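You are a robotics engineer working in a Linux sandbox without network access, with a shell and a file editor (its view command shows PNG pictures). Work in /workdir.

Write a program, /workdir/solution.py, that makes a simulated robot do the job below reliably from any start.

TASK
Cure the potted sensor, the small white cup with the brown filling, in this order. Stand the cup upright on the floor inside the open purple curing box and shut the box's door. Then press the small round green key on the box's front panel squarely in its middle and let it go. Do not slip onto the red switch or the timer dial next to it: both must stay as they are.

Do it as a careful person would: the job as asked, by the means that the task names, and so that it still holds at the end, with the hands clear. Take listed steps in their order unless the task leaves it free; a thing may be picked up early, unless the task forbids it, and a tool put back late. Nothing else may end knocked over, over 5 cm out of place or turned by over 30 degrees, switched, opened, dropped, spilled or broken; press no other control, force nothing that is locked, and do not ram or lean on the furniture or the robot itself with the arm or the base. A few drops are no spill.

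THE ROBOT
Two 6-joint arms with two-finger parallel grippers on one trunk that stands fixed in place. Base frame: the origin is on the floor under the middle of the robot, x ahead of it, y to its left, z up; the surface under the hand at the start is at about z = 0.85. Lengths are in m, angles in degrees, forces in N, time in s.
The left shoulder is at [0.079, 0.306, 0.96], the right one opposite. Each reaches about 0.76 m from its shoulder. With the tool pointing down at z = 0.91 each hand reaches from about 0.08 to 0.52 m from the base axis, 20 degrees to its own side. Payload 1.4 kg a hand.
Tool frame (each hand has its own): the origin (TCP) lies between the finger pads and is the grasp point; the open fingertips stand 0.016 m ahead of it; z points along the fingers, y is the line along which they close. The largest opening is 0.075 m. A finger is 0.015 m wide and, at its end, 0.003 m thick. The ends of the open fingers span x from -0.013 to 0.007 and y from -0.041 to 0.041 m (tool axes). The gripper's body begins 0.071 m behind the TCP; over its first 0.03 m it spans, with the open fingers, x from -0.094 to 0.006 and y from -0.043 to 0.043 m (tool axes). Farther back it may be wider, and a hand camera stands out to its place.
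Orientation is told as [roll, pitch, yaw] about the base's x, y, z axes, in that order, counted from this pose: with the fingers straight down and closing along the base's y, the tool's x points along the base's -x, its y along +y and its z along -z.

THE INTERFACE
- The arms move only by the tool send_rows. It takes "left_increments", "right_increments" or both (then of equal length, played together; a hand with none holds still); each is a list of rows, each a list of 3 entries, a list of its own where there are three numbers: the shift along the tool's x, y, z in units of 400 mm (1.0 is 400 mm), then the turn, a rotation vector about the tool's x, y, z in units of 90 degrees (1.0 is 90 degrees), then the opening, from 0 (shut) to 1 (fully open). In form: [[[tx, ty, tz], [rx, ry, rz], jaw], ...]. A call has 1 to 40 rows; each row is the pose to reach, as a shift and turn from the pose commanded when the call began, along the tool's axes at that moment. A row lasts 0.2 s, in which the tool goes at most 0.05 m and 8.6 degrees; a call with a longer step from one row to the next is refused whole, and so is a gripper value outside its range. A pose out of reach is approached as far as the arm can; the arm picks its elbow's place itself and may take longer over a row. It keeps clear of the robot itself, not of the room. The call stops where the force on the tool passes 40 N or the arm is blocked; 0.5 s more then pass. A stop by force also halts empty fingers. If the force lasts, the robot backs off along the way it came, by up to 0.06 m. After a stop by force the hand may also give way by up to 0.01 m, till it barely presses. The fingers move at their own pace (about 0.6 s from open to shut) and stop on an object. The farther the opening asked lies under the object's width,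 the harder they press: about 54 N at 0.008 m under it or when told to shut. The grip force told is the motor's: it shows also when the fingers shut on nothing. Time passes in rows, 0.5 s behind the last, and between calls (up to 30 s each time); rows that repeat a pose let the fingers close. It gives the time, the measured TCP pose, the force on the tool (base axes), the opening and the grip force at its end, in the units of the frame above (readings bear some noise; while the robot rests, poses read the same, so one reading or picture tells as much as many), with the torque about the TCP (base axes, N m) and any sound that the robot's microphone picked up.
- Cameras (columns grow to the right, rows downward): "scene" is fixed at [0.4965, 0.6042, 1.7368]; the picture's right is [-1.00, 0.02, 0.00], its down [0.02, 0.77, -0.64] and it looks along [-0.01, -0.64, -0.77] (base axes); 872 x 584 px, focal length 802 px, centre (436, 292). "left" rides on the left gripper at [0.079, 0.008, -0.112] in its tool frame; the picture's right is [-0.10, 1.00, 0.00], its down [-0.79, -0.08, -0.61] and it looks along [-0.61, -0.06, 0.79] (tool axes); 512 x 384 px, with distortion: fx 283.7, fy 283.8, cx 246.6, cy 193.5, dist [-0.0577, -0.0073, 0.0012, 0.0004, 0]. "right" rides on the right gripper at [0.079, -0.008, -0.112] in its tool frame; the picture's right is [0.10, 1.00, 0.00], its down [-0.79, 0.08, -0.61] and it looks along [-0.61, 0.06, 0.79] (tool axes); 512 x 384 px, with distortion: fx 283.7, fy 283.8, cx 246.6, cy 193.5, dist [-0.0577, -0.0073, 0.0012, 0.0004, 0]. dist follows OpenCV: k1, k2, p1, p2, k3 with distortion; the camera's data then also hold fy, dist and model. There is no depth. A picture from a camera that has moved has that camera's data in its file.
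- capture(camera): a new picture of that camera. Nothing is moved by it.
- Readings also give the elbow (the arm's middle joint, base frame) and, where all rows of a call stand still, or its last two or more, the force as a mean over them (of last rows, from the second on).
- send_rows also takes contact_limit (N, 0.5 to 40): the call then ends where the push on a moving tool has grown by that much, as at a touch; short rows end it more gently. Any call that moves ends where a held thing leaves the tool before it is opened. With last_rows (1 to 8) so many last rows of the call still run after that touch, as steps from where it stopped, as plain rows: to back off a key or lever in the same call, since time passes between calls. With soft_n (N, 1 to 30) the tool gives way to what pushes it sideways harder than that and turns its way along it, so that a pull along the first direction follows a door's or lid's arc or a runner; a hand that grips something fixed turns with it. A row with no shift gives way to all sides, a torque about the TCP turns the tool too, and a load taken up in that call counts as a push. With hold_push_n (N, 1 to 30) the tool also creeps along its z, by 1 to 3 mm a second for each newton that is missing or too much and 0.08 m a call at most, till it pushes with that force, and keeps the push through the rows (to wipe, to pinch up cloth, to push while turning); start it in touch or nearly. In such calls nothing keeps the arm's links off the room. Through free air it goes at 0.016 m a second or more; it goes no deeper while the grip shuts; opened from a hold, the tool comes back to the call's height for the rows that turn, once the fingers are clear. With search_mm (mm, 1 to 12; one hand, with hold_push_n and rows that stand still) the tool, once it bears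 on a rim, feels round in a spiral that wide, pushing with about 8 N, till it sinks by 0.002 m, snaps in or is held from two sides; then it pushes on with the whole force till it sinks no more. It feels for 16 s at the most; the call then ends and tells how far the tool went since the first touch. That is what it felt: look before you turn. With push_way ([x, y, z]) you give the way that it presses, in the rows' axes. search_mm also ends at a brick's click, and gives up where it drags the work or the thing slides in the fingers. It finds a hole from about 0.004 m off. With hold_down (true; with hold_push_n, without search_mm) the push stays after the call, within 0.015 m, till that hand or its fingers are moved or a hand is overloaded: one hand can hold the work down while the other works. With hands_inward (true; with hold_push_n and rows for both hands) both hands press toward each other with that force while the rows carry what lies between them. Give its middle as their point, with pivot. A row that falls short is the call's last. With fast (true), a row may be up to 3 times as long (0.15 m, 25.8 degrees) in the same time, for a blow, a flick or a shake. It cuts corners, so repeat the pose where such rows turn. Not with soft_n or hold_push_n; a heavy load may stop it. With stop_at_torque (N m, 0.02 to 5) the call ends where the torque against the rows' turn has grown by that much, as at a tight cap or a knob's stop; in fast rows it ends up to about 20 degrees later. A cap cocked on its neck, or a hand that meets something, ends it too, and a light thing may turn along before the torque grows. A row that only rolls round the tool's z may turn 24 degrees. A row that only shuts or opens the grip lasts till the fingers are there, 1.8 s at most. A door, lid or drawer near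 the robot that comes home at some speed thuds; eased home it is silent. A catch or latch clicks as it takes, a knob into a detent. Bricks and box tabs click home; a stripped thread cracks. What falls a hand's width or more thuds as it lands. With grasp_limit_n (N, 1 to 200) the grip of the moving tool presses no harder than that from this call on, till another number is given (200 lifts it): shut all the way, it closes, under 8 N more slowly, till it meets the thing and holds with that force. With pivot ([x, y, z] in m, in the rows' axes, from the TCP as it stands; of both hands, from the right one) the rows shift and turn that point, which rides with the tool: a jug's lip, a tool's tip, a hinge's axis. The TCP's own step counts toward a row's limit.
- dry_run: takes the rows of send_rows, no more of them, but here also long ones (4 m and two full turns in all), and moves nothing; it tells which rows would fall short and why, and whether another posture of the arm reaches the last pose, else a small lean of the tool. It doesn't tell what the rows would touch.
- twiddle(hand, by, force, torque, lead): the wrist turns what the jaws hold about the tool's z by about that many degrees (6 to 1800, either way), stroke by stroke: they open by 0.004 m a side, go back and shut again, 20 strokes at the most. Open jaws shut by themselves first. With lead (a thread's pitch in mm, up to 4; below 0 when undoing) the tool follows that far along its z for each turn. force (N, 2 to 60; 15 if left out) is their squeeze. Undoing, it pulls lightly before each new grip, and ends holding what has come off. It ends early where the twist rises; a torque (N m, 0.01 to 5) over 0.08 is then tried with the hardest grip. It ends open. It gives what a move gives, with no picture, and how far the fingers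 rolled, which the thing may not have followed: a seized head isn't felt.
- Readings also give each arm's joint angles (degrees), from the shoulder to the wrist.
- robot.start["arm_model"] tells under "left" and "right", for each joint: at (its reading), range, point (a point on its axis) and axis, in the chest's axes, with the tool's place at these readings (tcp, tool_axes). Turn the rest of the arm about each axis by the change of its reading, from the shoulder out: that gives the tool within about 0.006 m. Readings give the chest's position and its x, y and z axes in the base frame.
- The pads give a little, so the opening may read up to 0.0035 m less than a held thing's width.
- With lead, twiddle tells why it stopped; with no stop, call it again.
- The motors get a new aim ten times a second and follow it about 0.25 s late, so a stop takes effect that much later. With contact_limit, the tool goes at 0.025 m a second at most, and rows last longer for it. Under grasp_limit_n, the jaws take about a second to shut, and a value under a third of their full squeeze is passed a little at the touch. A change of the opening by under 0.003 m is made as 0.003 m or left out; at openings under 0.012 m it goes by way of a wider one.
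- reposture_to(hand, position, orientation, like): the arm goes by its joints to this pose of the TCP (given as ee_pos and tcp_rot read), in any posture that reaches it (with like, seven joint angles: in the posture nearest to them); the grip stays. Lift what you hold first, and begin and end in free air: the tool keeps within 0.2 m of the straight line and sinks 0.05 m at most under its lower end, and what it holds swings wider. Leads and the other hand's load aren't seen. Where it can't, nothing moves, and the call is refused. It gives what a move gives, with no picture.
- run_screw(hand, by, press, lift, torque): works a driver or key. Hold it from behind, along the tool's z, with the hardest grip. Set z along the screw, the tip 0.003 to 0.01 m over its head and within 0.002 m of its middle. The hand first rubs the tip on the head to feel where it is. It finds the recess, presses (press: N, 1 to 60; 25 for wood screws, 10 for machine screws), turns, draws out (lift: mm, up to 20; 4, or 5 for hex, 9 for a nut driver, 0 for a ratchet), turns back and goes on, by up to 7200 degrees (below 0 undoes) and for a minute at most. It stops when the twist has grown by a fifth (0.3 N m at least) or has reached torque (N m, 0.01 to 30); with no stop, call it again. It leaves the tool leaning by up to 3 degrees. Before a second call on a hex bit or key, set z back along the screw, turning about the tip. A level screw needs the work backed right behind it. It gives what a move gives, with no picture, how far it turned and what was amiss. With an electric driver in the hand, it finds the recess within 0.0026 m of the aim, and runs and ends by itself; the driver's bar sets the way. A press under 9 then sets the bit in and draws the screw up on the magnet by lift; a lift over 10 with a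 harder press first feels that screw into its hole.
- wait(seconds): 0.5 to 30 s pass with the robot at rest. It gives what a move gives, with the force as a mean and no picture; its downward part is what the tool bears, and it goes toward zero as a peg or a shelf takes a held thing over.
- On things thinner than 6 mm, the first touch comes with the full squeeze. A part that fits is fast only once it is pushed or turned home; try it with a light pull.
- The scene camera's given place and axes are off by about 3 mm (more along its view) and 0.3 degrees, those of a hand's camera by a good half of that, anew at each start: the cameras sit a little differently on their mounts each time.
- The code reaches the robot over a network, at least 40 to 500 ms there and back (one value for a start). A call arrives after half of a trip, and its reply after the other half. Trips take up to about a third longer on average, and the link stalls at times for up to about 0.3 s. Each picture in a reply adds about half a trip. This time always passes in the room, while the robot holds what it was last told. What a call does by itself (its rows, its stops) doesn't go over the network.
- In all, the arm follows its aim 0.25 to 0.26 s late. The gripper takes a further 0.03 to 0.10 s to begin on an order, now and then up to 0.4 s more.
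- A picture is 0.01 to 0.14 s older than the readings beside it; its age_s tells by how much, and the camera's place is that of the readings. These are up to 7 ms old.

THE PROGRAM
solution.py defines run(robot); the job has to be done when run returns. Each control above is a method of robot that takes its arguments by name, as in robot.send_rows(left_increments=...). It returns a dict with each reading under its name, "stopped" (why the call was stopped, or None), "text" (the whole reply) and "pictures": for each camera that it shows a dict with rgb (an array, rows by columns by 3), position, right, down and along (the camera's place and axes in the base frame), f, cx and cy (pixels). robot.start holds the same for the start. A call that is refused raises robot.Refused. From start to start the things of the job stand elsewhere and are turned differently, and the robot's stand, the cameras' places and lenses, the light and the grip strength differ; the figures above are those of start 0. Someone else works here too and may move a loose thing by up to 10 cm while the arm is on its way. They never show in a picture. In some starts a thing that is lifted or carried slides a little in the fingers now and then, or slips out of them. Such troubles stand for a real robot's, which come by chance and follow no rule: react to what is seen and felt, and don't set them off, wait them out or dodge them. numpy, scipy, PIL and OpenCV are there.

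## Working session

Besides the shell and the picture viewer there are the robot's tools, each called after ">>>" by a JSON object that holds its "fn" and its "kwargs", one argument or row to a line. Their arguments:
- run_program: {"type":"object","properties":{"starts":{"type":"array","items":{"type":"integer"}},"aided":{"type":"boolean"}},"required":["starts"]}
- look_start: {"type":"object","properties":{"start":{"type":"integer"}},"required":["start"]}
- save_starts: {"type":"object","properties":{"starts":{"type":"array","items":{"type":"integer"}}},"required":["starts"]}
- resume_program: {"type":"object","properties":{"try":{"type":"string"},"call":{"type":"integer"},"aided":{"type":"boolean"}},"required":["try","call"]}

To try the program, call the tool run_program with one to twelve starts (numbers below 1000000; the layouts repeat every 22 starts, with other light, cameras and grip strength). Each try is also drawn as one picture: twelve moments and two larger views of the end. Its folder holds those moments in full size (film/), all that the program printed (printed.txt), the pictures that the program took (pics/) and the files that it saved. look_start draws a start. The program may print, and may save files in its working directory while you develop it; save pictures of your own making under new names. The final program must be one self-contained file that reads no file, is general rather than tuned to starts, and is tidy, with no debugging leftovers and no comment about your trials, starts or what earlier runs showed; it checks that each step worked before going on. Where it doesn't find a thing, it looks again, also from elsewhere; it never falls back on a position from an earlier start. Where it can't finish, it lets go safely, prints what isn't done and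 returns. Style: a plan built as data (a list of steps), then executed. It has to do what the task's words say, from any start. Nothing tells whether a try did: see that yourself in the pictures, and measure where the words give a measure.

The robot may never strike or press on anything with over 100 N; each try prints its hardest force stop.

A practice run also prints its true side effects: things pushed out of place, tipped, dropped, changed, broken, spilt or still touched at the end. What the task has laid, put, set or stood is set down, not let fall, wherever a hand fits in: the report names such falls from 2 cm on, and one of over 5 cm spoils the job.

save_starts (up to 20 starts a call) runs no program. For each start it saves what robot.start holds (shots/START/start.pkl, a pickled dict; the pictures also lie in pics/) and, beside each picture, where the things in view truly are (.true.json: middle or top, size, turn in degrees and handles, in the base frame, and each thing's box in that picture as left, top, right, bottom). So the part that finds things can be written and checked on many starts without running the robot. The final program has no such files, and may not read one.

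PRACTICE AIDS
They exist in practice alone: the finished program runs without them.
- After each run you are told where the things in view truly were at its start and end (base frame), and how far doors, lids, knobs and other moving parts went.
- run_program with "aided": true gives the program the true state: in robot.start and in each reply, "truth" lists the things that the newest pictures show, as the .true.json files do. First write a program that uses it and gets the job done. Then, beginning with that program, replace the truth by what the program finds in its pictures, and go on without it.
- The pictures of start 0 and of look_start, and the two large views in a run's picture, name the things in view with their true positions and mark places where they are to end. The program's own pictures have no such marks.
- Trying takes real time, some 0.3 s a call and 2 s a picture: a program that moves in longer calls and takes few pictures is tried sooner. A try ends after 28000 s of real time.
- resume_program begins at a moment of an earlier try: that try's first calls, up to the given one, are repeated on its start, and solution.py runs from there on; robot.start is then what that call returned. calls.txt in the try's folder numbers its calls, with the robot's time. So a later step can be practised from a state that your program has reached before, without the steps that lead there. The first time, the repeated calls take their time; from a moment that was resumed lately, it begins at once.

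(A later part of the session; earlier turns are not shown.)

```bash
cd /workdir; cat > util.py <<'E'
import pickle,json,numpy as np,cv2
def load(i):
    s=pickle.load(open(f'/workdir/shots/{i}/start.pkl','rb'))
    T={}
    for c in ['scene','left','right']:
        for t in json.load(open(f'/workdir/shots/{i}/pics/000_{c}.true.json'))['things']: T.setdefault(t['name'],t)
    return s,T
def boxframe(T):
    d=T['curing box door'];k=T['curing box start key']
    a=np.array(k['axis'],float);a/=np.linalg.norm(a)
    R=np.array([a,np.cross([0,0,1],a),[0,0,1]]).T
    return R,np.array(d['pivot'])
def proj(p,P):
    P=np.atleast_2d(P)-p['position']
    z=P@p['along']
    return np.stack([p['cx']+p['f']*(P@p['right'])/z,p['cy']+p['f']*(P@p['down'])/z],1)
def crop(im,x0,y0,x1,y1,k,grid=True,gain=1.0):
    c=cv2.resize(im[y0:y1,x0:x1],None,fx=k,fy=k,interpolation=cv2.INTER_CUBIC).astype(float)
    c=np.clip(255*(c/255)**(1/gain),0,255).astype(np.uint8).copy()
    if grid:
        for x in range((x0//20+1)*20,x1,20):
            cv2.line(c,(int((x-x0+.5)*k),0),(int((x-x0+.5)*k),8),(255,255,0),1);cv2.putText(c,str(x),(int((x-x0)*k)-10,20),0,0.35,(255,255,0),1)
        for y in range((y0//20+1)*20,y1,20):
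            cv2.line(c,(0,int((y-y0+.5)*k)),(8,int((y-y0+.5)*k)),(255,255,0),1);cv2.putText(c,str(y),(10,int((y-y0)*k)+5),0,0.35,(255,255,0),1)
    return c
def save(n,im): cv2.imwrite('/workdir/v/'+n+'.png',im[:,:,::-1])
E
python3 -c "
from util import *
s,T=load(9); save('a',crop(s['pictures']['scene']['rgb'],120,140,540,530,3,gain=1.5))
s,T=load(6); save('b',crop(s['pictures']['scene']['rgb'],320,50,690,380,3,gain=1.5))
"
```

```text
(no output)
```

View /workdir/v/a.png

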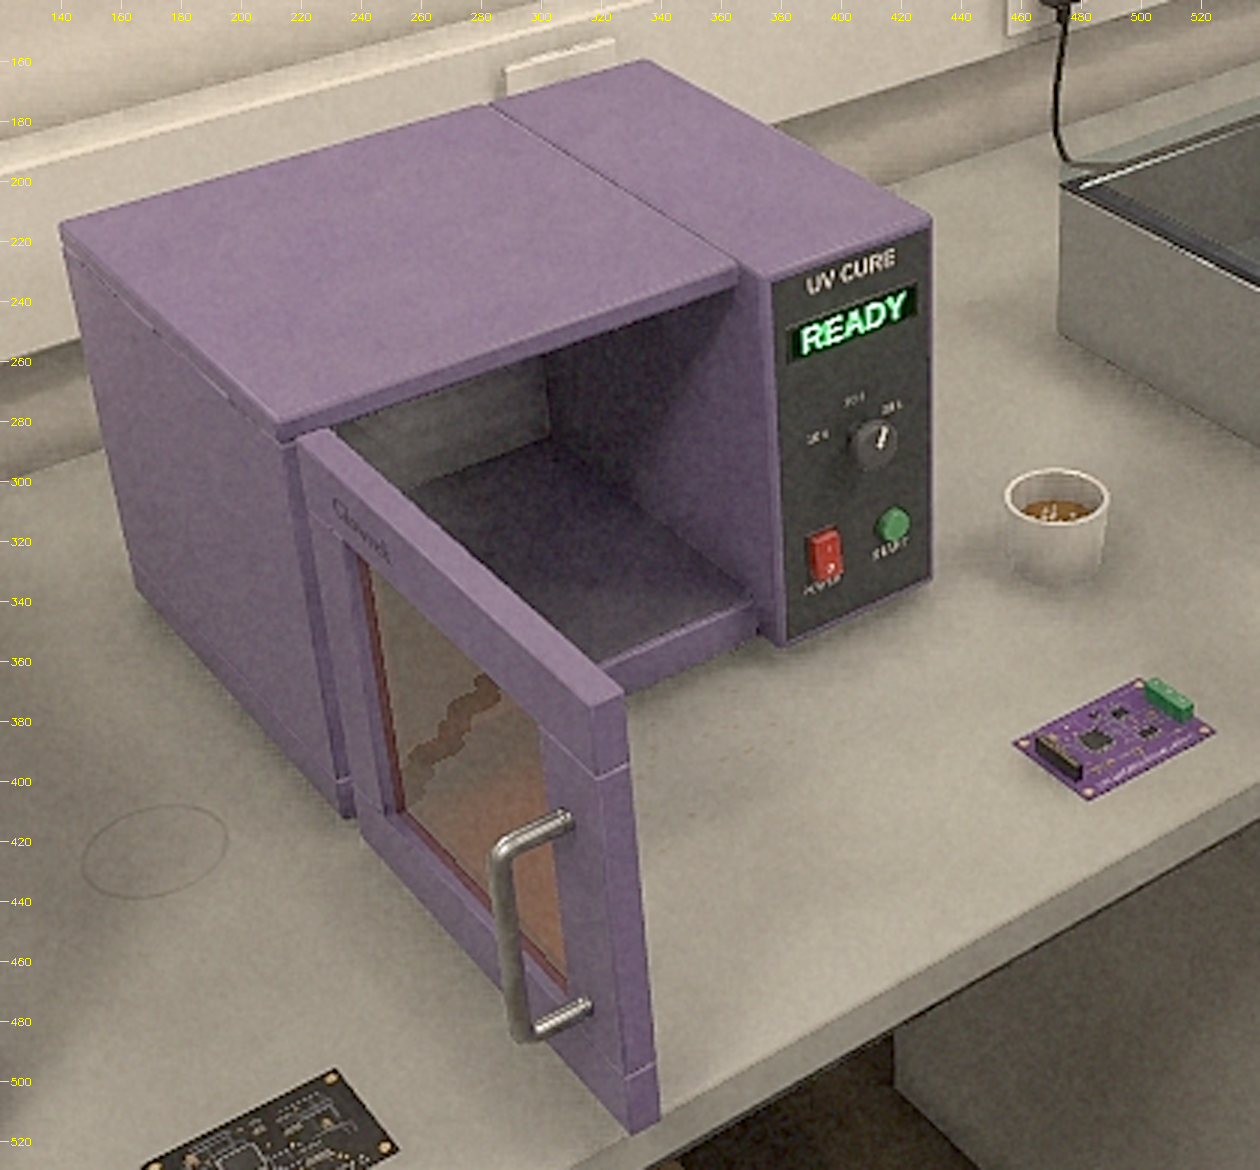

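View /workdir/v/b.png

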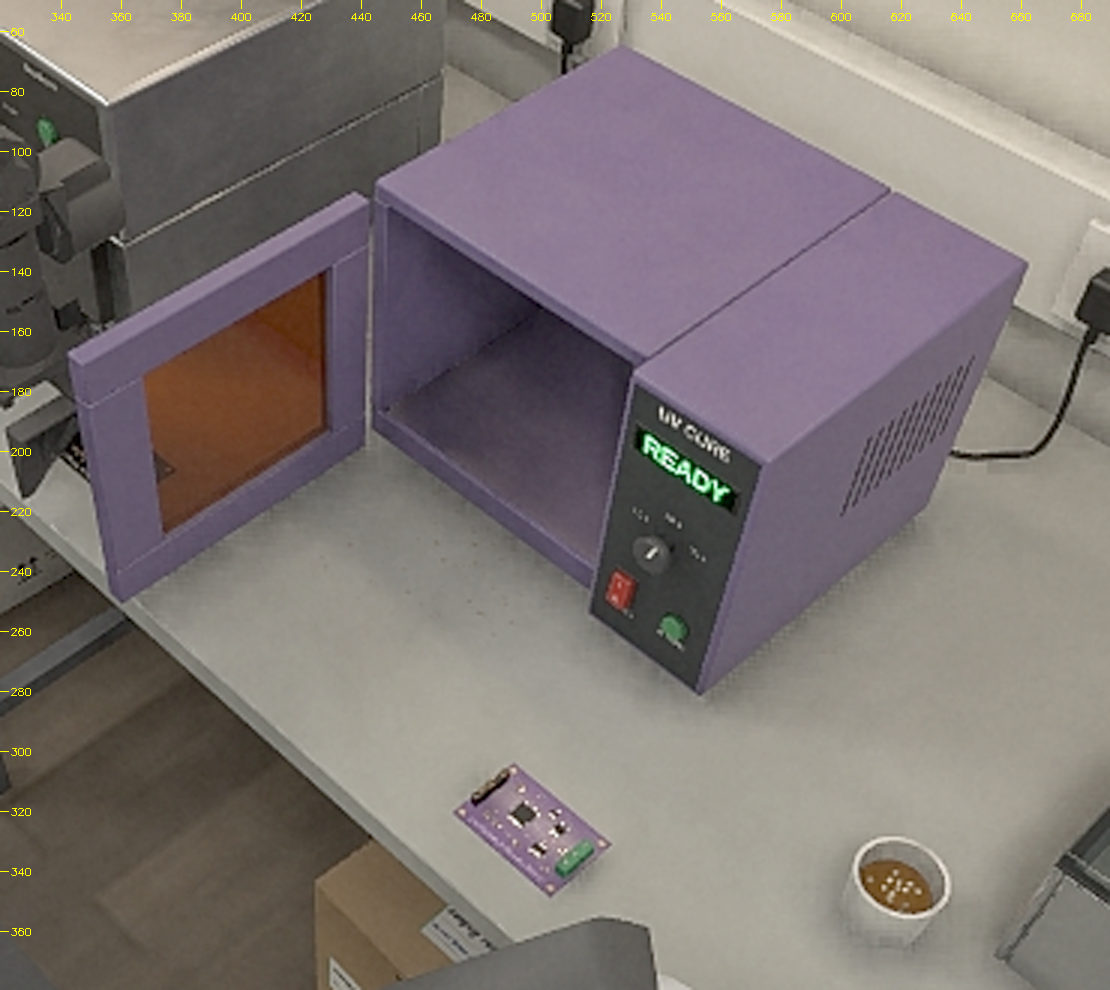

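```bash
cd /workdir; cat > tri.py <<'E'
from util import *
def ray(i,u,v):
    s,T=load(i);p=s['pictures']['scene'];R,o=boxframe(T)
    d=p['along']+p['right']*(u-p['cx'])/p['f']+p['down']*(v-p['cy'])/p['f']
    return R.T@(p['position']-o),R.T@d/np.linalg.norm(d)
def tri(obs):
    A=np.zeros((3,3));b=np.zeros(3);rs=[ray(*o) for o in obs]
    for c,d in rs:
        M=np.eye(3)-np.outer(d,d);A+=M;b+=M@c
    x=np.linalg.solve(A,b)
    return np.round(x,4),[round(float(np.linalg.norm(np.cross(x-c,d))),4) for c,d in rs]
a=lambda x,y:(9,120+x/3,140+y/3)
b=lambda x,y:(6,320+x/3,50+y/3)
for n,o in dict(
 back_left_top=[a(61,224),b(622,45)],back_right_top=[a(648,59),b(1027,263)],
 front_left_top=[a(280,423),b(377,181)],col_left_top=[a(769,273),b(635,371)],col_right_top=[a(932,216),b(767,455)],
 col_right_bot=[a(932,580),b(701,694)],col_left_bot=[a(783,647),b(591,612)],roof_right=[a(738,264),b(648,358)],
 front_left_bot=[a(346,820),b(374,429)],door_top_in=[a(624,690),b(78,362)],door_top_out=[a(591,706),b(68,353)],door_bot_in=[a(660,1120),b(121,602)],
 door_h_top_in=[a(329,428),b(368,200)],door_h_top_out=[a(299,438),b(358,192)],
 key=[a(894,524),b(672,629)],sw=[a(826,555),b(620,590)],
 ).items(): print(n,tri(o))
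def onplane(o,ax,val):
    c,d=ray(*o);return np.round(c+d*(val-c[ax])/d[ax],4)
print('floor right front',onplane(a(753,600),1,-0.256),onplane(a(753,600),0,0.02))
print('floor back right',onplane(a(549,438),1,-0.256))
print('floor left front',onplane(b(388,408),0,0.02))
print('roof under left front',onplane(b(388,206),0,0.02))
print('roof under right front',onplane(a(738,287),0,0.02))
print('handle',onplane(a(567,820),1,0.0),onplane(a(586,1008),1,0.0),onplane(a(500,855),0,-0.222),onplane(a(522,1035),0,-0.222))
E
python3 tri.py
```

```text
back_left_top (array([0.2689, 0.0013, 0.2381]), [0.0006, 0.0006])
back_right_top (array([ 0.2671, -0.3524,  0.2384]), [0.001, 0.001])
front_left_top (array([0.0141, 0.0011, 0.2392]), [0.0013, 0.0013])
col_left_top (array([-0.0044, -0.2491,  0.2405]), [0.0015, 0.0015])
col_right_top (array([-0.0044, -0.3507,  0.2411]), [0.0021, 0.0021])
col_right_bot (array([-0.0016, -0.3523,  0.0108]), [0.0014, 0.0014])
col_left_bot (array([-0.0023, -0.249 ,  0.0114]), [0.0012, 0.0012])
roof_right (array([ 0.0145, -0.2443,  0.2383]), [0.0003, 0.0003])
front_left_bot (array([0.0157, 0.0011, 0.0095]), [0.0005, 0.0005])
door_top_in (array([-0.2513, -0.0116,  0.2429]), [0.0007, 0.0007])
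door_top_out (array([-0.2494,  0.0017,  0.2406]), [0.0007, 0.0007])
door_bot_in (array([-0.2505, -0.011 ,  0.0163]), [0.0006, 0.0006])
door_h_top_in (array([-0.0071, -0.0124,  0.2414]), [0.0012, 0.0012])
door_h_top_out (array([-0.0042,  0.0006,  0.2397]), [0.001, 0.001])
key (array([-0.0091, -0.3216,  0.0636]), [0.0003, 0.0003])
sw (array([-0.0099, -0.2746,  0.0642]), [0.0005, 0.0005])
floor right front [ 0.0346 -0.256   0.018 ] [ 0.02   -0.2466  0.0302]
floor back right [ 0.2541 -0.256   0.0184]
floor left front [ 0.02   -0.0102  0.0374]
roof under left front [ 0.02   -0.0047  0.2209]
roof under right front [ 0.02   -0.2473  0.2218]
handle [-0.2179  0.      0.1636] [-0.2168  0.      0.061 ] [-0.222   0.0321  0.1658] [-0.222   0.0326  0.0701]
```

>>> {"fn": "look_start", "kwargs": {
  "start": 6
}}

```text
clock: 0.0
left_ee_pos: [0.3967, 0.303, 0.8849]
left_tcp_rot: [0.4, 0.1, 0.0]
left_ft_force: [-0.6, -0.1, 0.1]
left_torque: [0.0, 0.0, -0.02]
left_opening: 0.0751
left_grasp_force: 0.2
left_joint angles: [-0.3, 26.8, 0.0, 93.2, 60.1, 90.4, -0.2]
left_elbow: [0.199, 0.3009, 1.1959]
right_ee_pos: [0.2997, -0.565, 0.8878]
right_tcp_rot: [-1.0, -0.3, -0.1]
right_ft_force: [0.2, 0.2, 0.4]
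right_torque: [-0.06, 0.01, -0.01]
right_opening: 0.0751
right_grasp_force: 0.0
right_joint angles: [-42.8, 27.3, 0.0, 91.7, 60.1, 90.5, -42.7]
right_elbow: [0.163, -0.3959, 1.1949]
chest position: [0.0001, -0.0001, 0.96]
chest axes: [[1.0, 0.0, 0.0], [0.0, 1.0, 0.0], [0.0, 0.0, 1.0]]
pictures: runs/003_start6/pics/000_scene.png, runs/003_start6/pics/000_right.png, runs/003_start6/pics/000_left.png
```

```bash
cd /workdir; python3 -c "
from util import *
s,T=load(16); a=crop(s['pictures']['scene']['rgb'],180,330,520,584,3,gain=1.8)
s,T=load(13); b=crop(s['pictures']['scene']['rgb'],280,280,620,534,3,gain=1.8)
s,T=load(12); c=crop(s['pictures']['scene']['rgb'],200,330,540,584,3,gain=1.8)
s,T=load(0); d=crop(s['pictures']['scene']['rgb'],330,0,670,254,3,gain=1.8)
save('a',np.vstack([np.hstack([a,b]),np.hstack([c,d])]))
"
```

```text
(no output)
```

View /workdir/v/a.png

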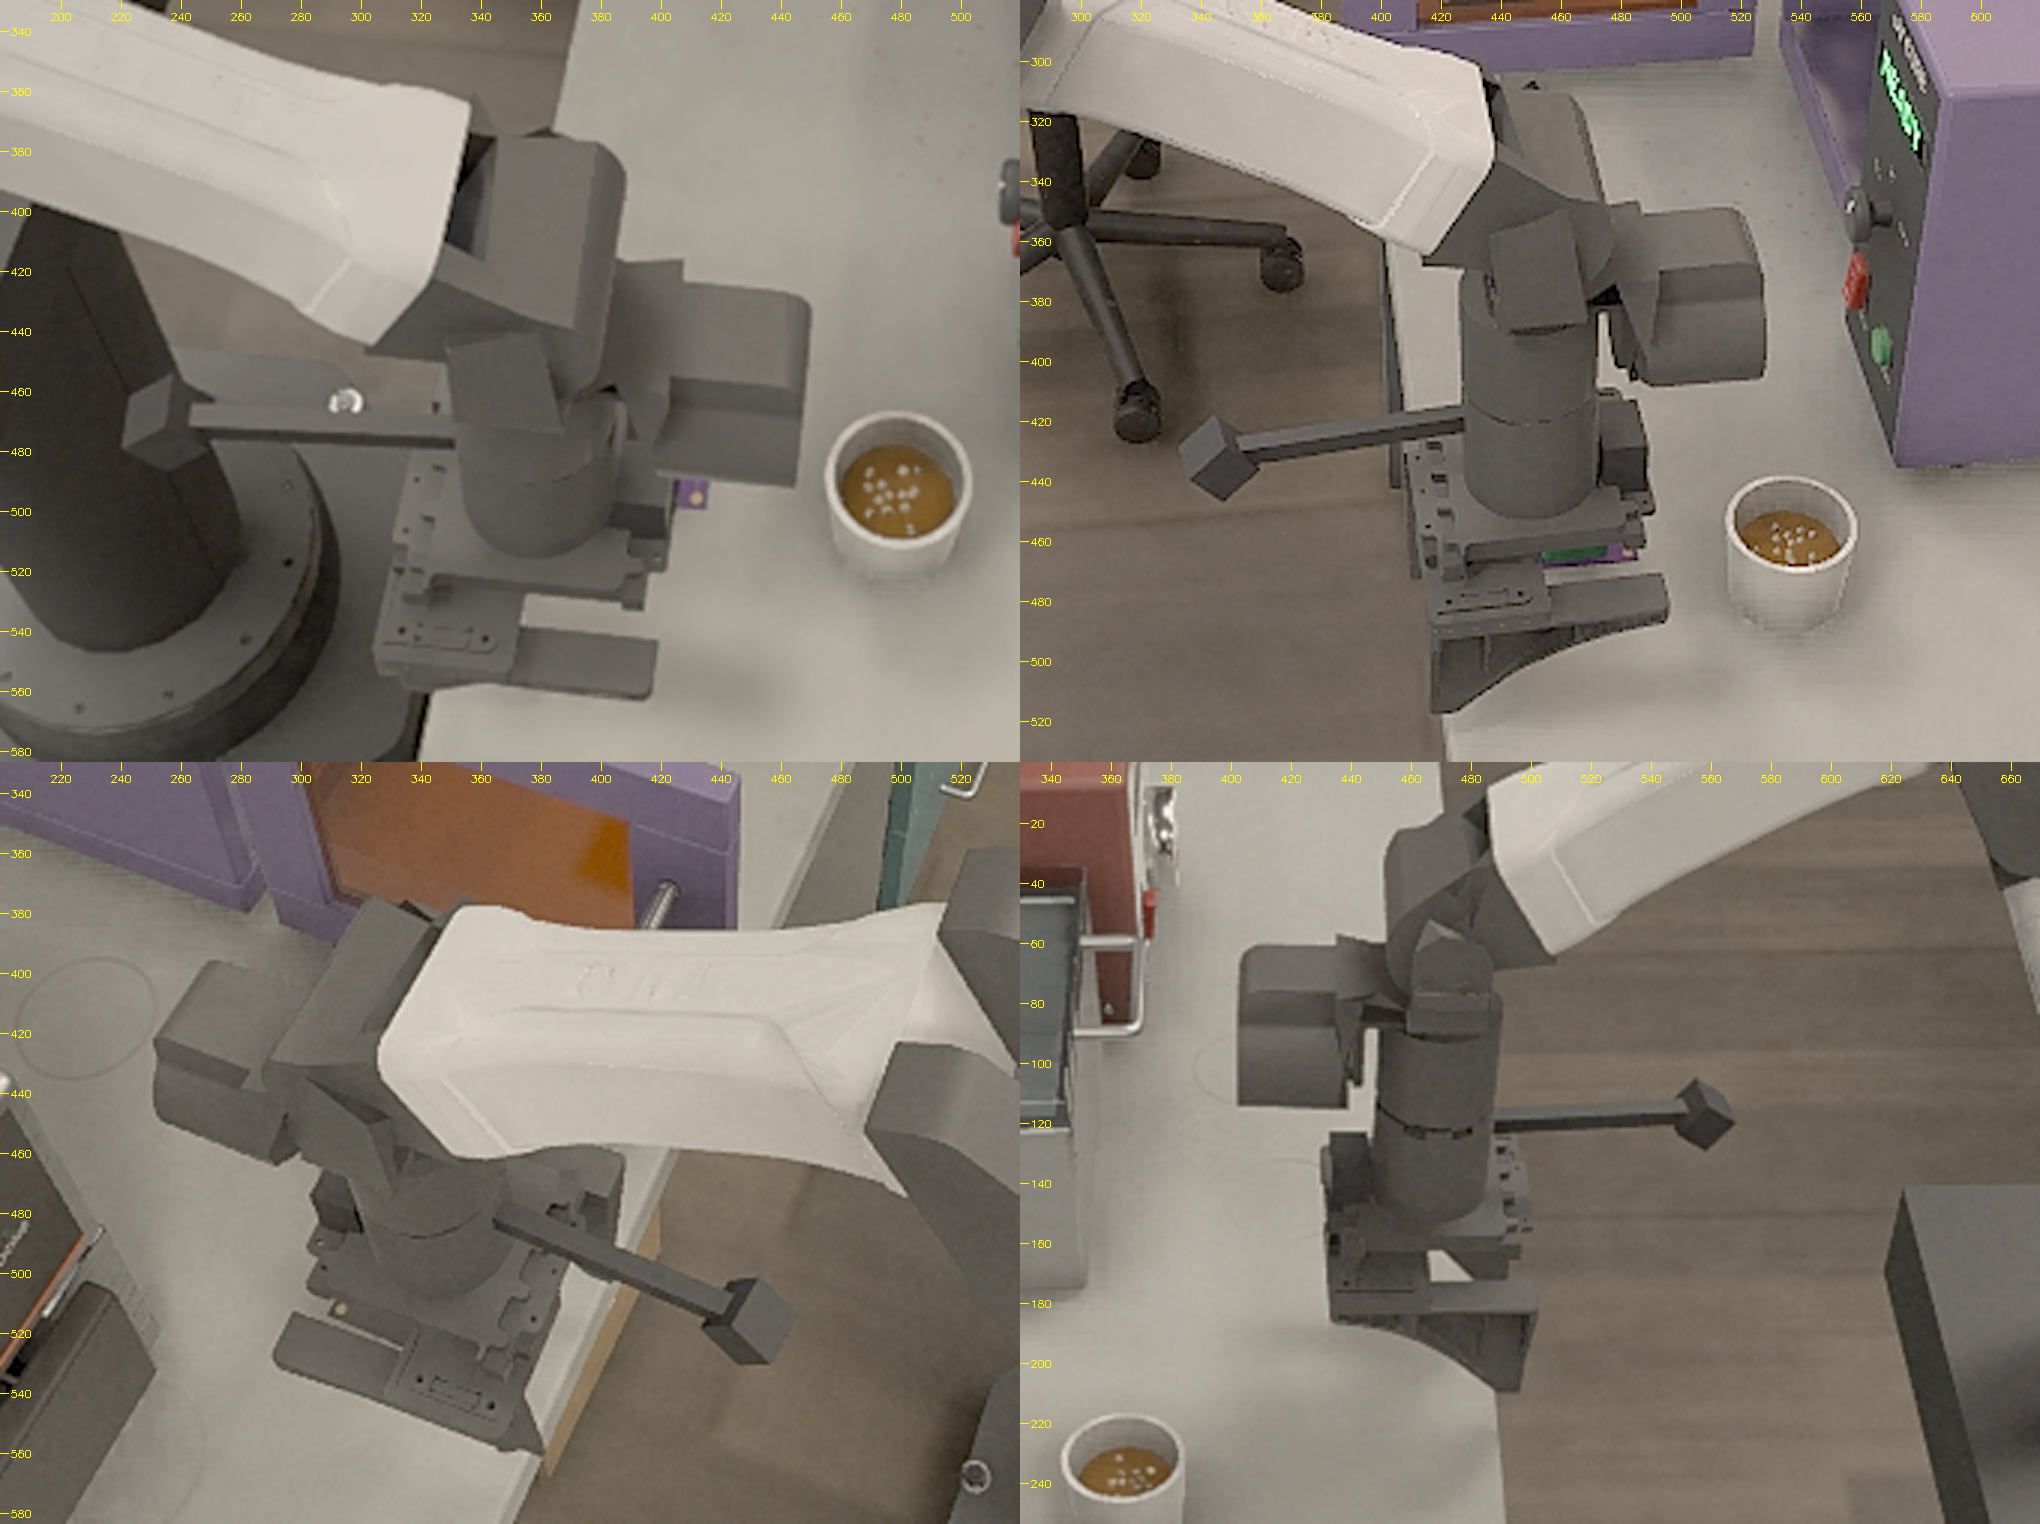

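```bash
cd /workdir; cat > explib.py <<'E'
import numpy as np, pickle, cv2
from scipy.spatial.transform import Rotation as Rot
DOWN=np.diag([-1.,1,-1])
def rot_read(rpy): return Rot.from_euler('xyz',rpy,degrees=True).as_matrix()@DOWN
def aim(yaw,dip,roll=0):
    return Rot.from_euler('ZYX',[yaw,dip-90,0],degrees=True).as_matrix()@DOWN@Rot.from_euler('z',roll,degrees=True).as_matrix()
LOG=[]
class Hand:
    def __init__(s,robot,side):
        s.r=robot;s.side=side;s.last=robot.start;s.p,s.R=s.read();s.jaw=1.0
    def read(s): return np.array(s.last[s.side+'_ee_pos']),rot_read(s.last[s.side+'_tcp_rot'])
    def go(s,p=None,R=None,jaw=None,step=0.04,turn=7,hold=1,tag='',**kw):
        p=s.p if p is None else np.array(p,float);R=s.R if R is None else R
        if jaw is not None:s.jaw=jaw
        d=s.R.T@(p-s.p);w=Rot.from_matrix(s.R.T@R).as_rotvec(degrees=True)
        n=int(max(1,np.ceil(np.linalg.norm(d)/step),np.ceil(np.linalg.norm(w)/turn)))
        rows=[[list(d*k/n/0.4),list(w*k/n/90),s.jaw] for k in list(range(1,n+1))+[n]*hold]
        s.last=s.r.send_rows(**{s.side+'_increments':rows},**kw)
        s.p,s.R=p,R
        q,Q=s.read()
        print(tag,s.side,'t',s.last['clock'],'cmd',np.round(p,4),'err mm',np.round((q-p)*1e3,1),'deg',np.round(Rot.from_matrix(Q@R.T).as_rotvec(degrees=True),1),'F',s.last[s.side+'_ft_force'],'open',s.last[s.side+'_opening'],s.last[s.side+'_grasp_force'],'stop',s.last['stopped'],[k for k in s.last['pictures']] if 'pictures' in s.last else '')
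        if s.last['stopped']: s.p,s.R=q,Q; print(s.last['text'])
        return s.last
    def snap(s,tag,cams=None):
        for c in cams or [s.side]:
            r=s.r.capture(camera=c)
            LOG.append((tag,c,r['pictures'][c],{k:v for k,v in s.last.items() if k not in('pictures','text')}))
        pickle.dump(LOG,open('log.pkl','wb'))
        return r
def truth(r): return {t['name']:t for t in r['truth']} if isinstance(r['truth'],list) else r['truth']
E
cat > e1.py <<'E'
def run(robot):
    print(type(robot.start['truth']), str(robot.start['truth'])[:300])
    h=Hand(robot,'right')
    r=h.go(h.p+[-0.02,0,0.08]); print(r['text']); print(r.keys())
    print(robot.dry_run(right_increments=[[[0,0,0],[0,0,0],1],[[-2,0,0],[0,0,0],1]]))
    cup=np.array([0.565,-0.27,0.882])
    R=aim(3,45)
    h.go(cup-R[:,2]*0.15+[0,0,0.02],R); r=h.snap('a',['right','scene']); print(r['text'],r.keys())
    h.go(cup-R[:,2]*0.07+[0,0,0.01],R); h.snap('b')
    h.go(cup-R[:,2]*0.15+[0,0,0.02],R)
    R=aim(25,40)
    h.go([0.42,-0.13,0.97],R); h.snap('c')
    R=aim(25,25)
    h.go([0.50,-0.095,0.95],R); h.snap('d',['right','scene'])
    h.go([0.58,-0.055,0.94],R); h.snap('e',['right','scene'])
    h.go([0.63,-0.03,0.94],R); h.snap('f',['right','scene'])
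    h.go([0.48,-0.11,0.97],R)
    R=aim(0,10,90)
    h.go([0.48,-0.177,0.96],R,jaw=0); h.snap('g',['right','scene'])
    h.go([0.48,-0.177,0.96],aim(0,10,0))
    R=aim(0,10,-90)
    h.go([0.48,-0.177,0.96],R,jaw=0); h.snap('h',['right','scene'])
    h.go([0.56,-0.177,0.93],R,jaw=0); h.snap('i',['right','scene'])
E
cat explib.py e1.py > solution.py
```

```text
(no output)
```

>>> {"fn": "run_program", "kwargs": {
  "starts": [13],
  "aided": true
}}

```text
start 13: the program ran to its end; ended at 32 s after 30 calls; force stops 0; side effects: none; picture: runs/004_start13/film.png
truly, at the start (base frame, m): potted sensor cup middle [0.565, -0.27, 0.873], turned -45.0 degrees; curing box floor top [0.76, 0.018, 0.885], turned -90.0 degrees; curing box door middle [0.504, 0.143, 0.976], turned to 90.0 degrees (shut 0.0, open 110.0); curing box start key middle [0.63, -0.177, 0.912], slid to -0.0 (shut 0.0, open 0.003); curing box power switch middle [0.628, -0.13, 0.912], turned to 7.0 degrees (shut -7.0, open 7.0); curing box timer dial middle [0.619, -0.155, 0.978], turned to 20.0 degrees (shut -70.0, open 70.0); loaded board middle [0.48, 0.27, 0.851], turned -90.0 degrees; lacquered board middle [0.47, -0.2, 0.856], turned -90.0 degrees; reflow oven profile dial middle [0.557, 0.51, 1.015], turned to -70.0 degrees (shut -70.0, open 70.0); reflow oven drawer middle [0.621, 0.56, 0.909], slid to 0.0 (shut 0.0, open 0.23); vacuum chamber lid middle [0.718, -0.57, 0.97], turned to -0.0 degrees (shut 0.0, open 100.0)
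truly, at the end (base frame, m): potted sensor cup middle [0.565, -0.27, 0.873], turned -45.0 degrees; curing box door middle [0.504, 0.143, 0.976], turned to 90.0 degrees (shut 0.0, open 110.0); curing box start key middle [0.63, -0.177, 0.912], slid to -0.0 (shut 0.0, open 0.003); curing box power switch middle [0.628, -0.13, 0.912], turned to 7.0 degrees (shut -7.0, open 7.0); curing box timer dial middle [0.619, -0.155, 0.978], turned to 20.0 degrees (shut -70.0, open 70.0); loaded board middle [0.48, 0.27, 0.851], turned -90.0 degrees; lacquered board middle [0.47, -0.2, 0.856], turned -90.0 degrees; uv curing box middle [0.771, -0.03, 0.97], turned -90.0 degrees; reflow oven profile dial middle [0.557, 0.51, 1.015], turned to -70.0 degrees (shut -70.0, open 70.0); reflow oven drawer middle [0.621, 0.56, 0.909], slid to 0.0 (shut 0.0, open 0.23); vacuum chamber lid middle [0.718, -0.57, 0.97], turned to -0.0 degrees (shut 0.0, open 100.0); uv curing box cord middle [0.996, -0.203, 0.881]
truly, parts that move: curing box door turns from 0 (shut) to 110 (open) degrees: 90 at the start, 90 to 90 on the way, 90 at the end; curing box start key slides from 0 (shut) to 3 (open) mm: -0 at the start, -0 to -0 on the way, -0 at the end; curing box power switch turns from -7 (shut) to 7 (open) degrees: 7 at the start, 7 to 7 on the way, 7 at the end; curing box timer dial turns from -70 (shut) to 70 (open) degrees: 20 at the start, 20 to 20 on the way, 20 at the end; reflow oven profile dial turns from -70 (shut) to 70 (open) degrees: -70 at the start, -70 to -70 on the way, -70 at the end; reflow oven drawer slides from 0 (shut) to 230 (open) mm: 0 at the start, 0 to 0 on the way, 0 at the end; vacuum chamber lid turns from 0 (shut) to 100 (open) degrees: -0 at the start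, -0 to -0 on the way, -0 at the end
], 'yaw': -90.0, 'tilt': 0, 'foot_top_z': [0.85, 0.852]}, {'name': 'lacquered board', 'centre': [0.47, -0.2, 0.856], 'size': [0.09, 0.06, 0.013], 'yaw': -90.0, 'tilt': 0, 'foot_top_z': [0.85, 0.863]}, {'name': 'reflow oven profile dial', 'centre': [0.557, 0.51, 1.015], 'handles': [[0.553, 0.51, 1.015]], 'moves': 'turns', 'axis': [1.0, 0.0, 0.0], 'pivot': [0.569, 0.51, 1.015], 'now': -70.0, 'shut_open': [-70.0, 70.0]}, {'name': 'reflow oven drawer', 'centre': [0.621, 0.56, 0.909], 'handles': [[0.52, 0.56, 0.925]], 'moves': 'slides', 'axis': [-1.0, 0.0, 0.0], 'now': 0.0, 'shut_open': [0.0, 0.23]}, {'name': 'vacuum chamber lid', 'centre': [0.718, -0.57, 0.97], 'handles': [[0.583, -0.57, 0.97]], 'moves': 'turns', 'axis': [0.0, 1.0, 0.0], 'pivot': [0.827, -0.57, 0.969], 'now': -0.0, 'shut_open': [0.0, 100.0]}], 'pictures': {}}
 right t 4.0 cmd [ 0.4591 -0.2756  1.0081] err mm [ 0.7 -1.6 -2.5] deg [-0.1  0.6 -0.1] F [3.1, -1.2, -0.1] open 0.0749 0.0 stop None []
taken dict_keys(['stopped', 'text', 'taken', 'truth', 'pictures'])
 right t 6.0 cmd [ 0.5156 -0.2726  0.9415] err mm [-5.1 -1.5 -1.6] deg [-0.1  0.7  0. ] F [-4.5, -0.4, -0.8] open 0.0749 0.0 stop None []
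 right t 7.9 cmd [ 0.4591 -0.2756  1.0081] err mm [ 2.3 -1.1 -3.3] deg [-0.1  0.2  0. ] F [1.3, -0.1, -0.4] open 0.0749 0.1 stop None []
 right t 9.6 cmd [ 0.42 -0.13  0.97] err mm [ 0.8 -1.5  3.7] deg [ 0.3  0.  -0. ] F [1.4, 0.4, 1.8] open 0.0749 0.1 stop None []
 right t 11.4 cmd [ 0.5   -0.095  0.95 ] err mm [-2.8 -1.3  1.8] deg [-0.1  0.3  0.1] F [-0.1, -1.4, 1.5] open 0.0749 0.1 stop None []
 right t 13.5 cmd [ 0.58  -0.055  0.94 ] err mm [-1.9 -2.1  3.2] deg [ 0.3 -0.5  0.2] F [-4.2, -2.5, -0.1] open 0.0749 0.1 stop None []
 right t 15.4 cmd [ 0.63 -0.03  0.94] err mm [-1.5 -2.2  4.3] deg [ 0.3 -0.6  0.2] F [-5.8, -4.5, -0.4] open 0.0749 0.1 stop None []
 right t 17.9 cmd [ 0.48 -0.11  0.97] err mm [ 1.2  0.8 -2.9] deg [ 0.   0.2 -0.1] F [3.7, 2.0, 0.5] open 0.0749 0.0 stop None []
 right t 21.8 cmd [ 0.48  -0.177  0.96 ] err mm [ 1.2 -0.6  2.1] deg [-0.2 -0.2  0.2] F [0.3, 0.5, -0.2] open 0.0 39.0 stop None []
 right t 25.9 cmd [ 0.48  -0.177  0.96 ] err mm [-1.4 -1.3 -0.8] deg [0.4 0.1 0.2] F [-2.9, -2.2, -1.1] open 0.0 39.2 stop None []
 right t 29.4 cmd [ 0.48  -0.177  0.96 ] err mm [1.8 0.5 2.7] deg [ 0.5 -0.3 -0. ] F [0.3, 0.5, 0.8] open 0.0 39.7 stop None []
 right t 31.6 cmd [ 0.56  -0.177  0.93 ] err mm [-2.6 -1.2  1.6] deg [ 0.2 -0.1 -0.3] F [-2.8, -0.9, 1.5] open 0.0 39.4 stop None []
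```

```bash
cd /workdir; ls runs/004_start13 runs/004_start13/*/ | head -60; cut -c1-900 runs/004_start13/printed.txt | head -34; head -5 runs/004_start13/calls.txt; grep -o '{"name": "\(uv curing box\|curing box floor\)"[^}]*}' runs/004_start13/pics/*.json shots/*/pics/*.json | head -3
```

```text
runs/004_start13:
calls.txt
film
film.png
log.pkl
pics
printed.txt
solution.py

runs/004_start13/film/:
00_0s.png
01_4s.png
02_10s.png
03_12s.png
04_14s.png
05_16s.png
06_22s.png
07_22s.png
08_29s.png
09_30s.png
10_32s.png
11_32s.png

runs/004_start13/pics/:
000_left.json
000_left.png
000_right.json
000_right.png
000_scene.json
000_scene.png
004_right.json
004_right.png
005_scene.json
005_scene.png
007_right.json
007_right.png
011_right.json
011_right.png
013_right.json
013_right.png
014_scene.json
014_scene.png
016_right.json
016_right.png
017_scene.json
017_scene.png
019_right.json
019_right.png
020_scene.json
020_scene.png
024_right.json
024_right.png
025_scene.json
025_scene.png
029_right.json
029_right.png
030_scene.json
030_scene.png
032_right.json
032_right.png
<class 'list'> [{'name': 'potted sensor cup', 'centre': [0.565, -0.27, 0.873], 'size': [0.06, 0.057, 0.045], 'yaw': -45.0, 'tilt': 0, 'foot_top_z': [0.85, 0.895]}, {'name': 'curing box floor', 'top': [0.76, 0.018, 0.885], 'size': [0.22, 0.2], 'yaw': -90.0}, {'name': 'curing box door', 'centre': [0.504, 0.143, 0.97
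 right t 1.4 cmd [ 0.3773 -0.2994  0.9645] err mm [-0.2  0.2 -5.8] deg [-0.   0.8  0.1] F [1.2, 0.0, -2.1] open 0.0749 0.0 stop None []
clock: 1.4
left_ee_pos: [0.3978, 0.3024, 0.8861]
left_tcp_rot: [0.3, -0.3, -0.1]
left_ft_force: [0.6, 1.2, 0.1]
left_torque: [0.0, -0.03, 0.03]
left_opening: 0.0749
left_grasp_force: 0.0
left_joint angles: [-0.2, 26.5, 0.0, 93.3, 59.9, 90.3, -0.3]
left_elbow: [0.1979, 0.3001, 1.196]
right_ee_pos: [0.3771, -0.2992, 0.9587]
right_tcp_rot: [-0.4, 0.7, 0.6]
right_ft_force: [1.2, 0.0, -2.1]
right_torque: [0.02, -0.07, 0.01]
right_opening: 0.0749
right_grasp_force: 0.0
right_joint angles: [0.4, 20.4, 0.0, 85.3, 74.9, 90.4, -0.2]
right_elbow: [0.1719, -0.2991, 1.207]
right joints allow a turn about the tool's z of: [120.0, -120.0]
chest position: [0.0001, 0.0, 0.96]
chest axes: [[1.0, 0.0, 0.0], [0.0, 1.0, 0.0], [0.0, 0.0, 1.0]]
dict_keys(['stopped', 'text', 'clock', 'left_ee_pos', 'left_tcp_rot', 'left_ft_force', 'left_torque', 'left_opening', 'left_grasp_force', 'left_joint angles', 'left_elbow', 'right_ee_pos', 'right_tcp_rot', 'right_ft_force', 'right_torque', 'right_opening', 'right_grasp_force', 'right_joint angles', 'right_elbow', "right joints allow a turn about the tool's z of", 'chest position', 'chest axes', 'truth', 'pictures'])
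{'stopped': None, 'text': 'right hand would fall short: row 2 (row 2: joint 4 at its end (1 is at the shoulder); short by 0.712 m and 0.0 degrees; no clear posture reaches the last pose from here)', 'right hand would fall short': 'row 2 (row 2: joint 4 at its end (1 is at the shoulder); short by 0.712 m and 0.0 degrees; no clear posture reaches the last pose from here)', 'truth': [{'name': 'potted sensor cup', 'centre': [0.565, -0.27, 0.873], 'size': [0.06, 0.057, 0.045], 'yaw': -45.0, 'tilt': 0, 'foot_top_z': [0.85, 0.895]}, {'name': 'curing box floor', 'top': [0.76, 0.018, 0.885], 'size': [0.22, 0.2], 'yaw': -90.0}, {'name': 'curing box door', 'centre': [0.504, 0.143, 0.976], 'handles': [[0.41, 0.182, 0.97]], 'moves': 'turns', 'axis': [0.0, 0.0, -1.0], 'pivot': [0.632, 0.15, 0.85], 'now': 90.0, 'shut_open': [0.0, 110.0]}, {'name': 'curing box start key', 'centre': [0.63, -0.177, 0.912]
 right t 4.0 cmd [ 0.4591 -0.2756  1.0081] err mm [ 0.7 -1.6 -2.5] deg [-0.1  0.6 -0.1] F [3.1, -1.2, -0.1] open 0.0749 0.0 stop None []
taken dict_keys(['stopped', 'text', 'taken', 'truth', 'pictures'])
 right t 6.0 cmd [ 0.5156 -0.2726  0.9415] err mm [-5.1 -1.5 -1.6] deg [-0.1  0.7  0. ] F [-4.5, -0.4, -0.8] open 0.0749 0.0 stop None []
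 right t 7.9 cmd [ 0.4591 -0.2756  1.0081] err mm [ 2.3 -1.1 -3.3] deg [-0.1  0.2  0. ] F [1.3, -0.1, -0.4] open 0.0749 0.1 stop None []
 right t 9.6 cmd [ 0.42 -0.13  0.97] err mm [ 0.8 -1.5  3.7] deg [ 0.3  0.  -0. ] F [1.4, 0.4, 1.8] open 0.0749 0.1 stop None []
 right t 11.4 cmd [ 0.5   -0.095  0.95 ] err mm [-2.8 -1.3  1.8] deg [-0.1  0.3  0.1] F [-0.1, -1.4, 1.5] open 0.0749 0.1 stop None []
 right t 13.5 cmd [ 0.58  -0.055  0.94 ] err mm [-1.9 -2.1  3.2] deg [ 0.3 -0.5  0.2] F [-4.2, -2.5, -0.1] open 0.0749 0.1 stop None []
 right t 15.4 cmd [ 0.63 -0.03  0.94] err mm [-1.5 -2.2  4.3] deg [ 0.3 -0.6  0.2] F [-5.8, -4.5, -0.4] open 0.0749 0.1 stop None []
 right t 17.9 cmd [ 0.48 -0.11  0.97] err mm [ 1.2  0.8 -2.9] deg [ 0.   0.2 -0.1] F [3.7, 2.0, 0.5] open 0.0749 0.0 stop None []
 right t 21.8 cmd [ 0.48  -0.177  0.96 ] err mm [ 1.2 -0.6  2.1] deg [-0.2 -0.2  0.2] F [0.3, 0.5, -0.2] open 0.0 39.0 stop None []
1 1.4 s send_rows
2 1.6 s dry_run
3 4.0 s send_rows
4 4.1 s capture
5 4.4 s capture
shots/1/pics/000_left.true.json:{"name": "curing box floor", "top": [0.76, 0.018, 0.885], "size": [0.22, 0.2], "yaw": -90.0}
shots/1/pics/000_right.true.json:{"name": "curing box floor", "top": [0.76, 0.018, 0.885], "size": [0.22, 0.2], "yaw": -90.0}
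shots/1/pics/000_scene.true.json:{"name": "curing box floor", "top": [0.76, 0.018, 0.885], "size": [0.22, 0.2], "yaw": -90.0}
```

```bash
cd /workdir; cat > sheet.py <<'E'
import sys,pickle,numpy as np,cv2
from util import save
def sheet(ims,cols=3,name='a'):
    h=max(i.shape[0] for i in ims);w=max(i.shape[1] for i in ims)
    ims=[np.pad(i,((0,h-i.shape[0]),(0,w-i.shape[1]),(0,0))) for i in ims]
    while len(ims)%cols: ims.append(np.zeros_like(ims[0]))
    save(name,np.vstack([np.hstack(ims[i:i+cols]) for i in range(0,len(ims),cols)]))
if __name__=='__main__':
    L=pickle.load(open(sys.argv[1],'rb'));ims=[]
    for tag,c,p,r in L:
        if c!='scene':
            im=p['rgb'].copy();cv2.putText(im,tag,(5,20),0,0.7,(255,255,0),2);ims.append(im)
    sheet(ims)
E
python3 sheet.py runs/004_start13/log.pkl
```

```text
(no output)
```

View /workdir/v/a.png

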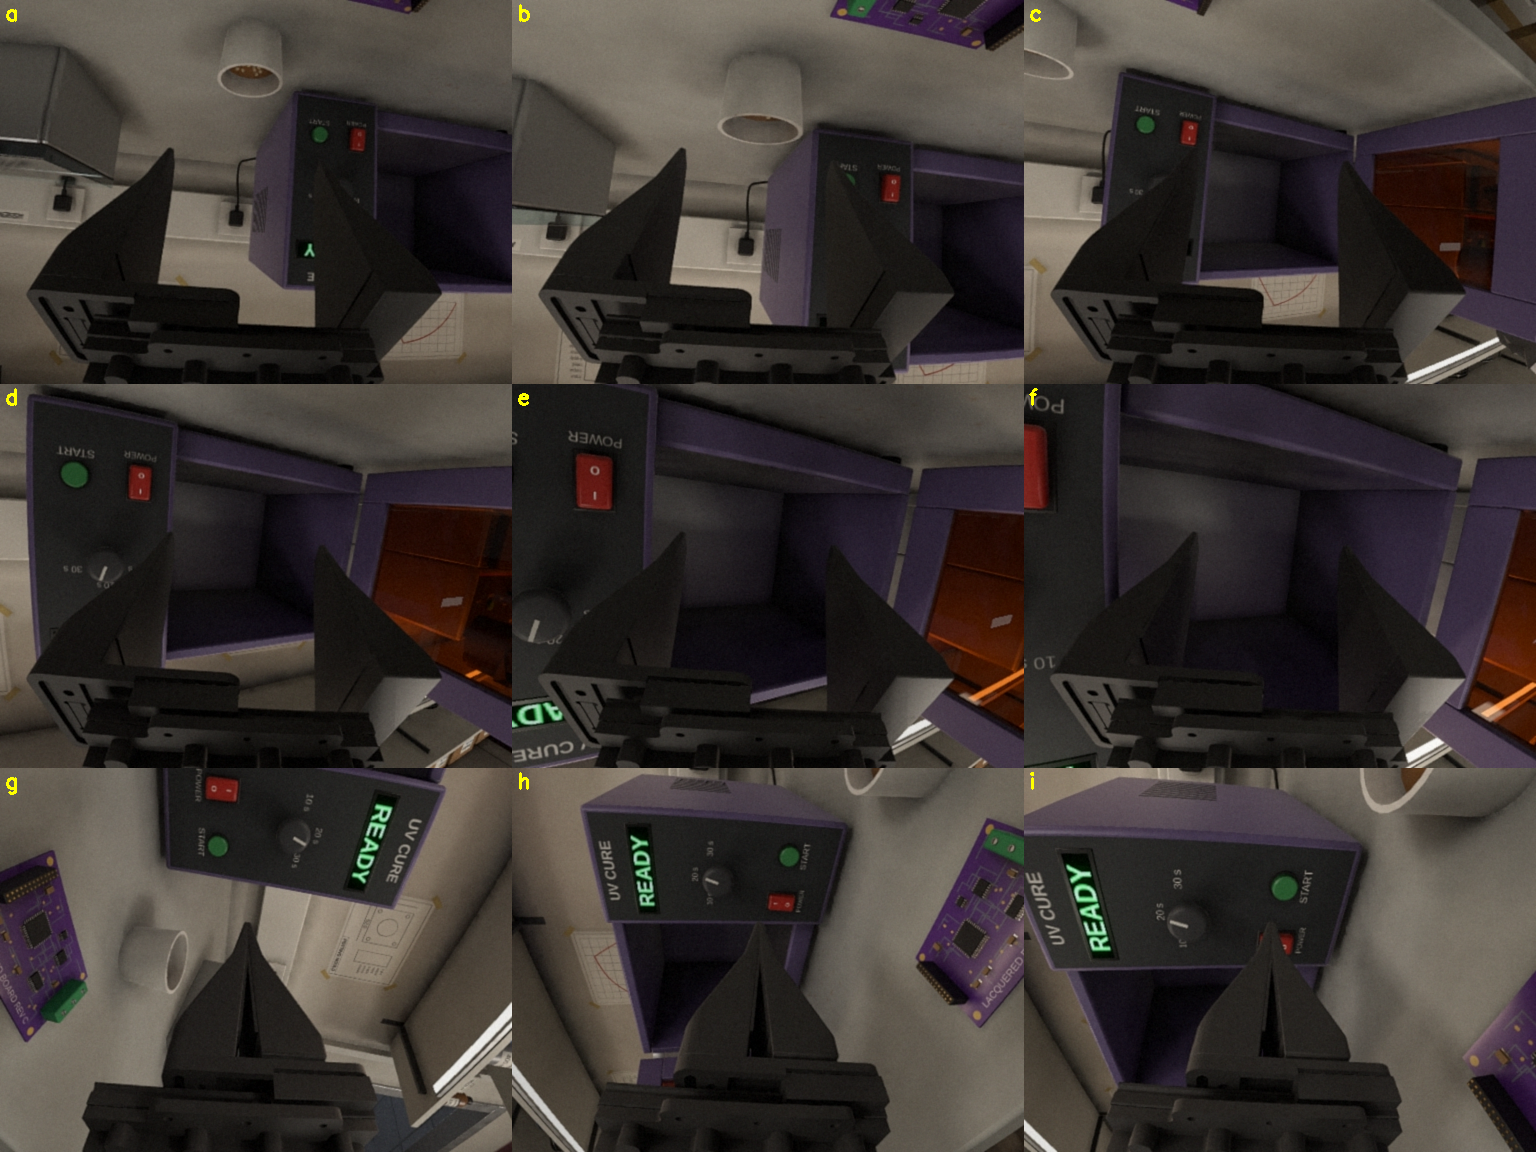

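```bash
cd /workdir; python3 -c "
from util import *
L=pickle.load(open('runs/004_start13/log.pkl','rb'))
S={t:p for t,c,p,r in L if c=='scene'}
a=crop(S['f']['rgb'],300,140,640,440,2.4,gain=1.8)
b=crop(S['i']['rgb'],300,190,640,490,2.4,gain=1.8)
save('a',np.hstack([a,b]))
"
```

```text
(no output)
```

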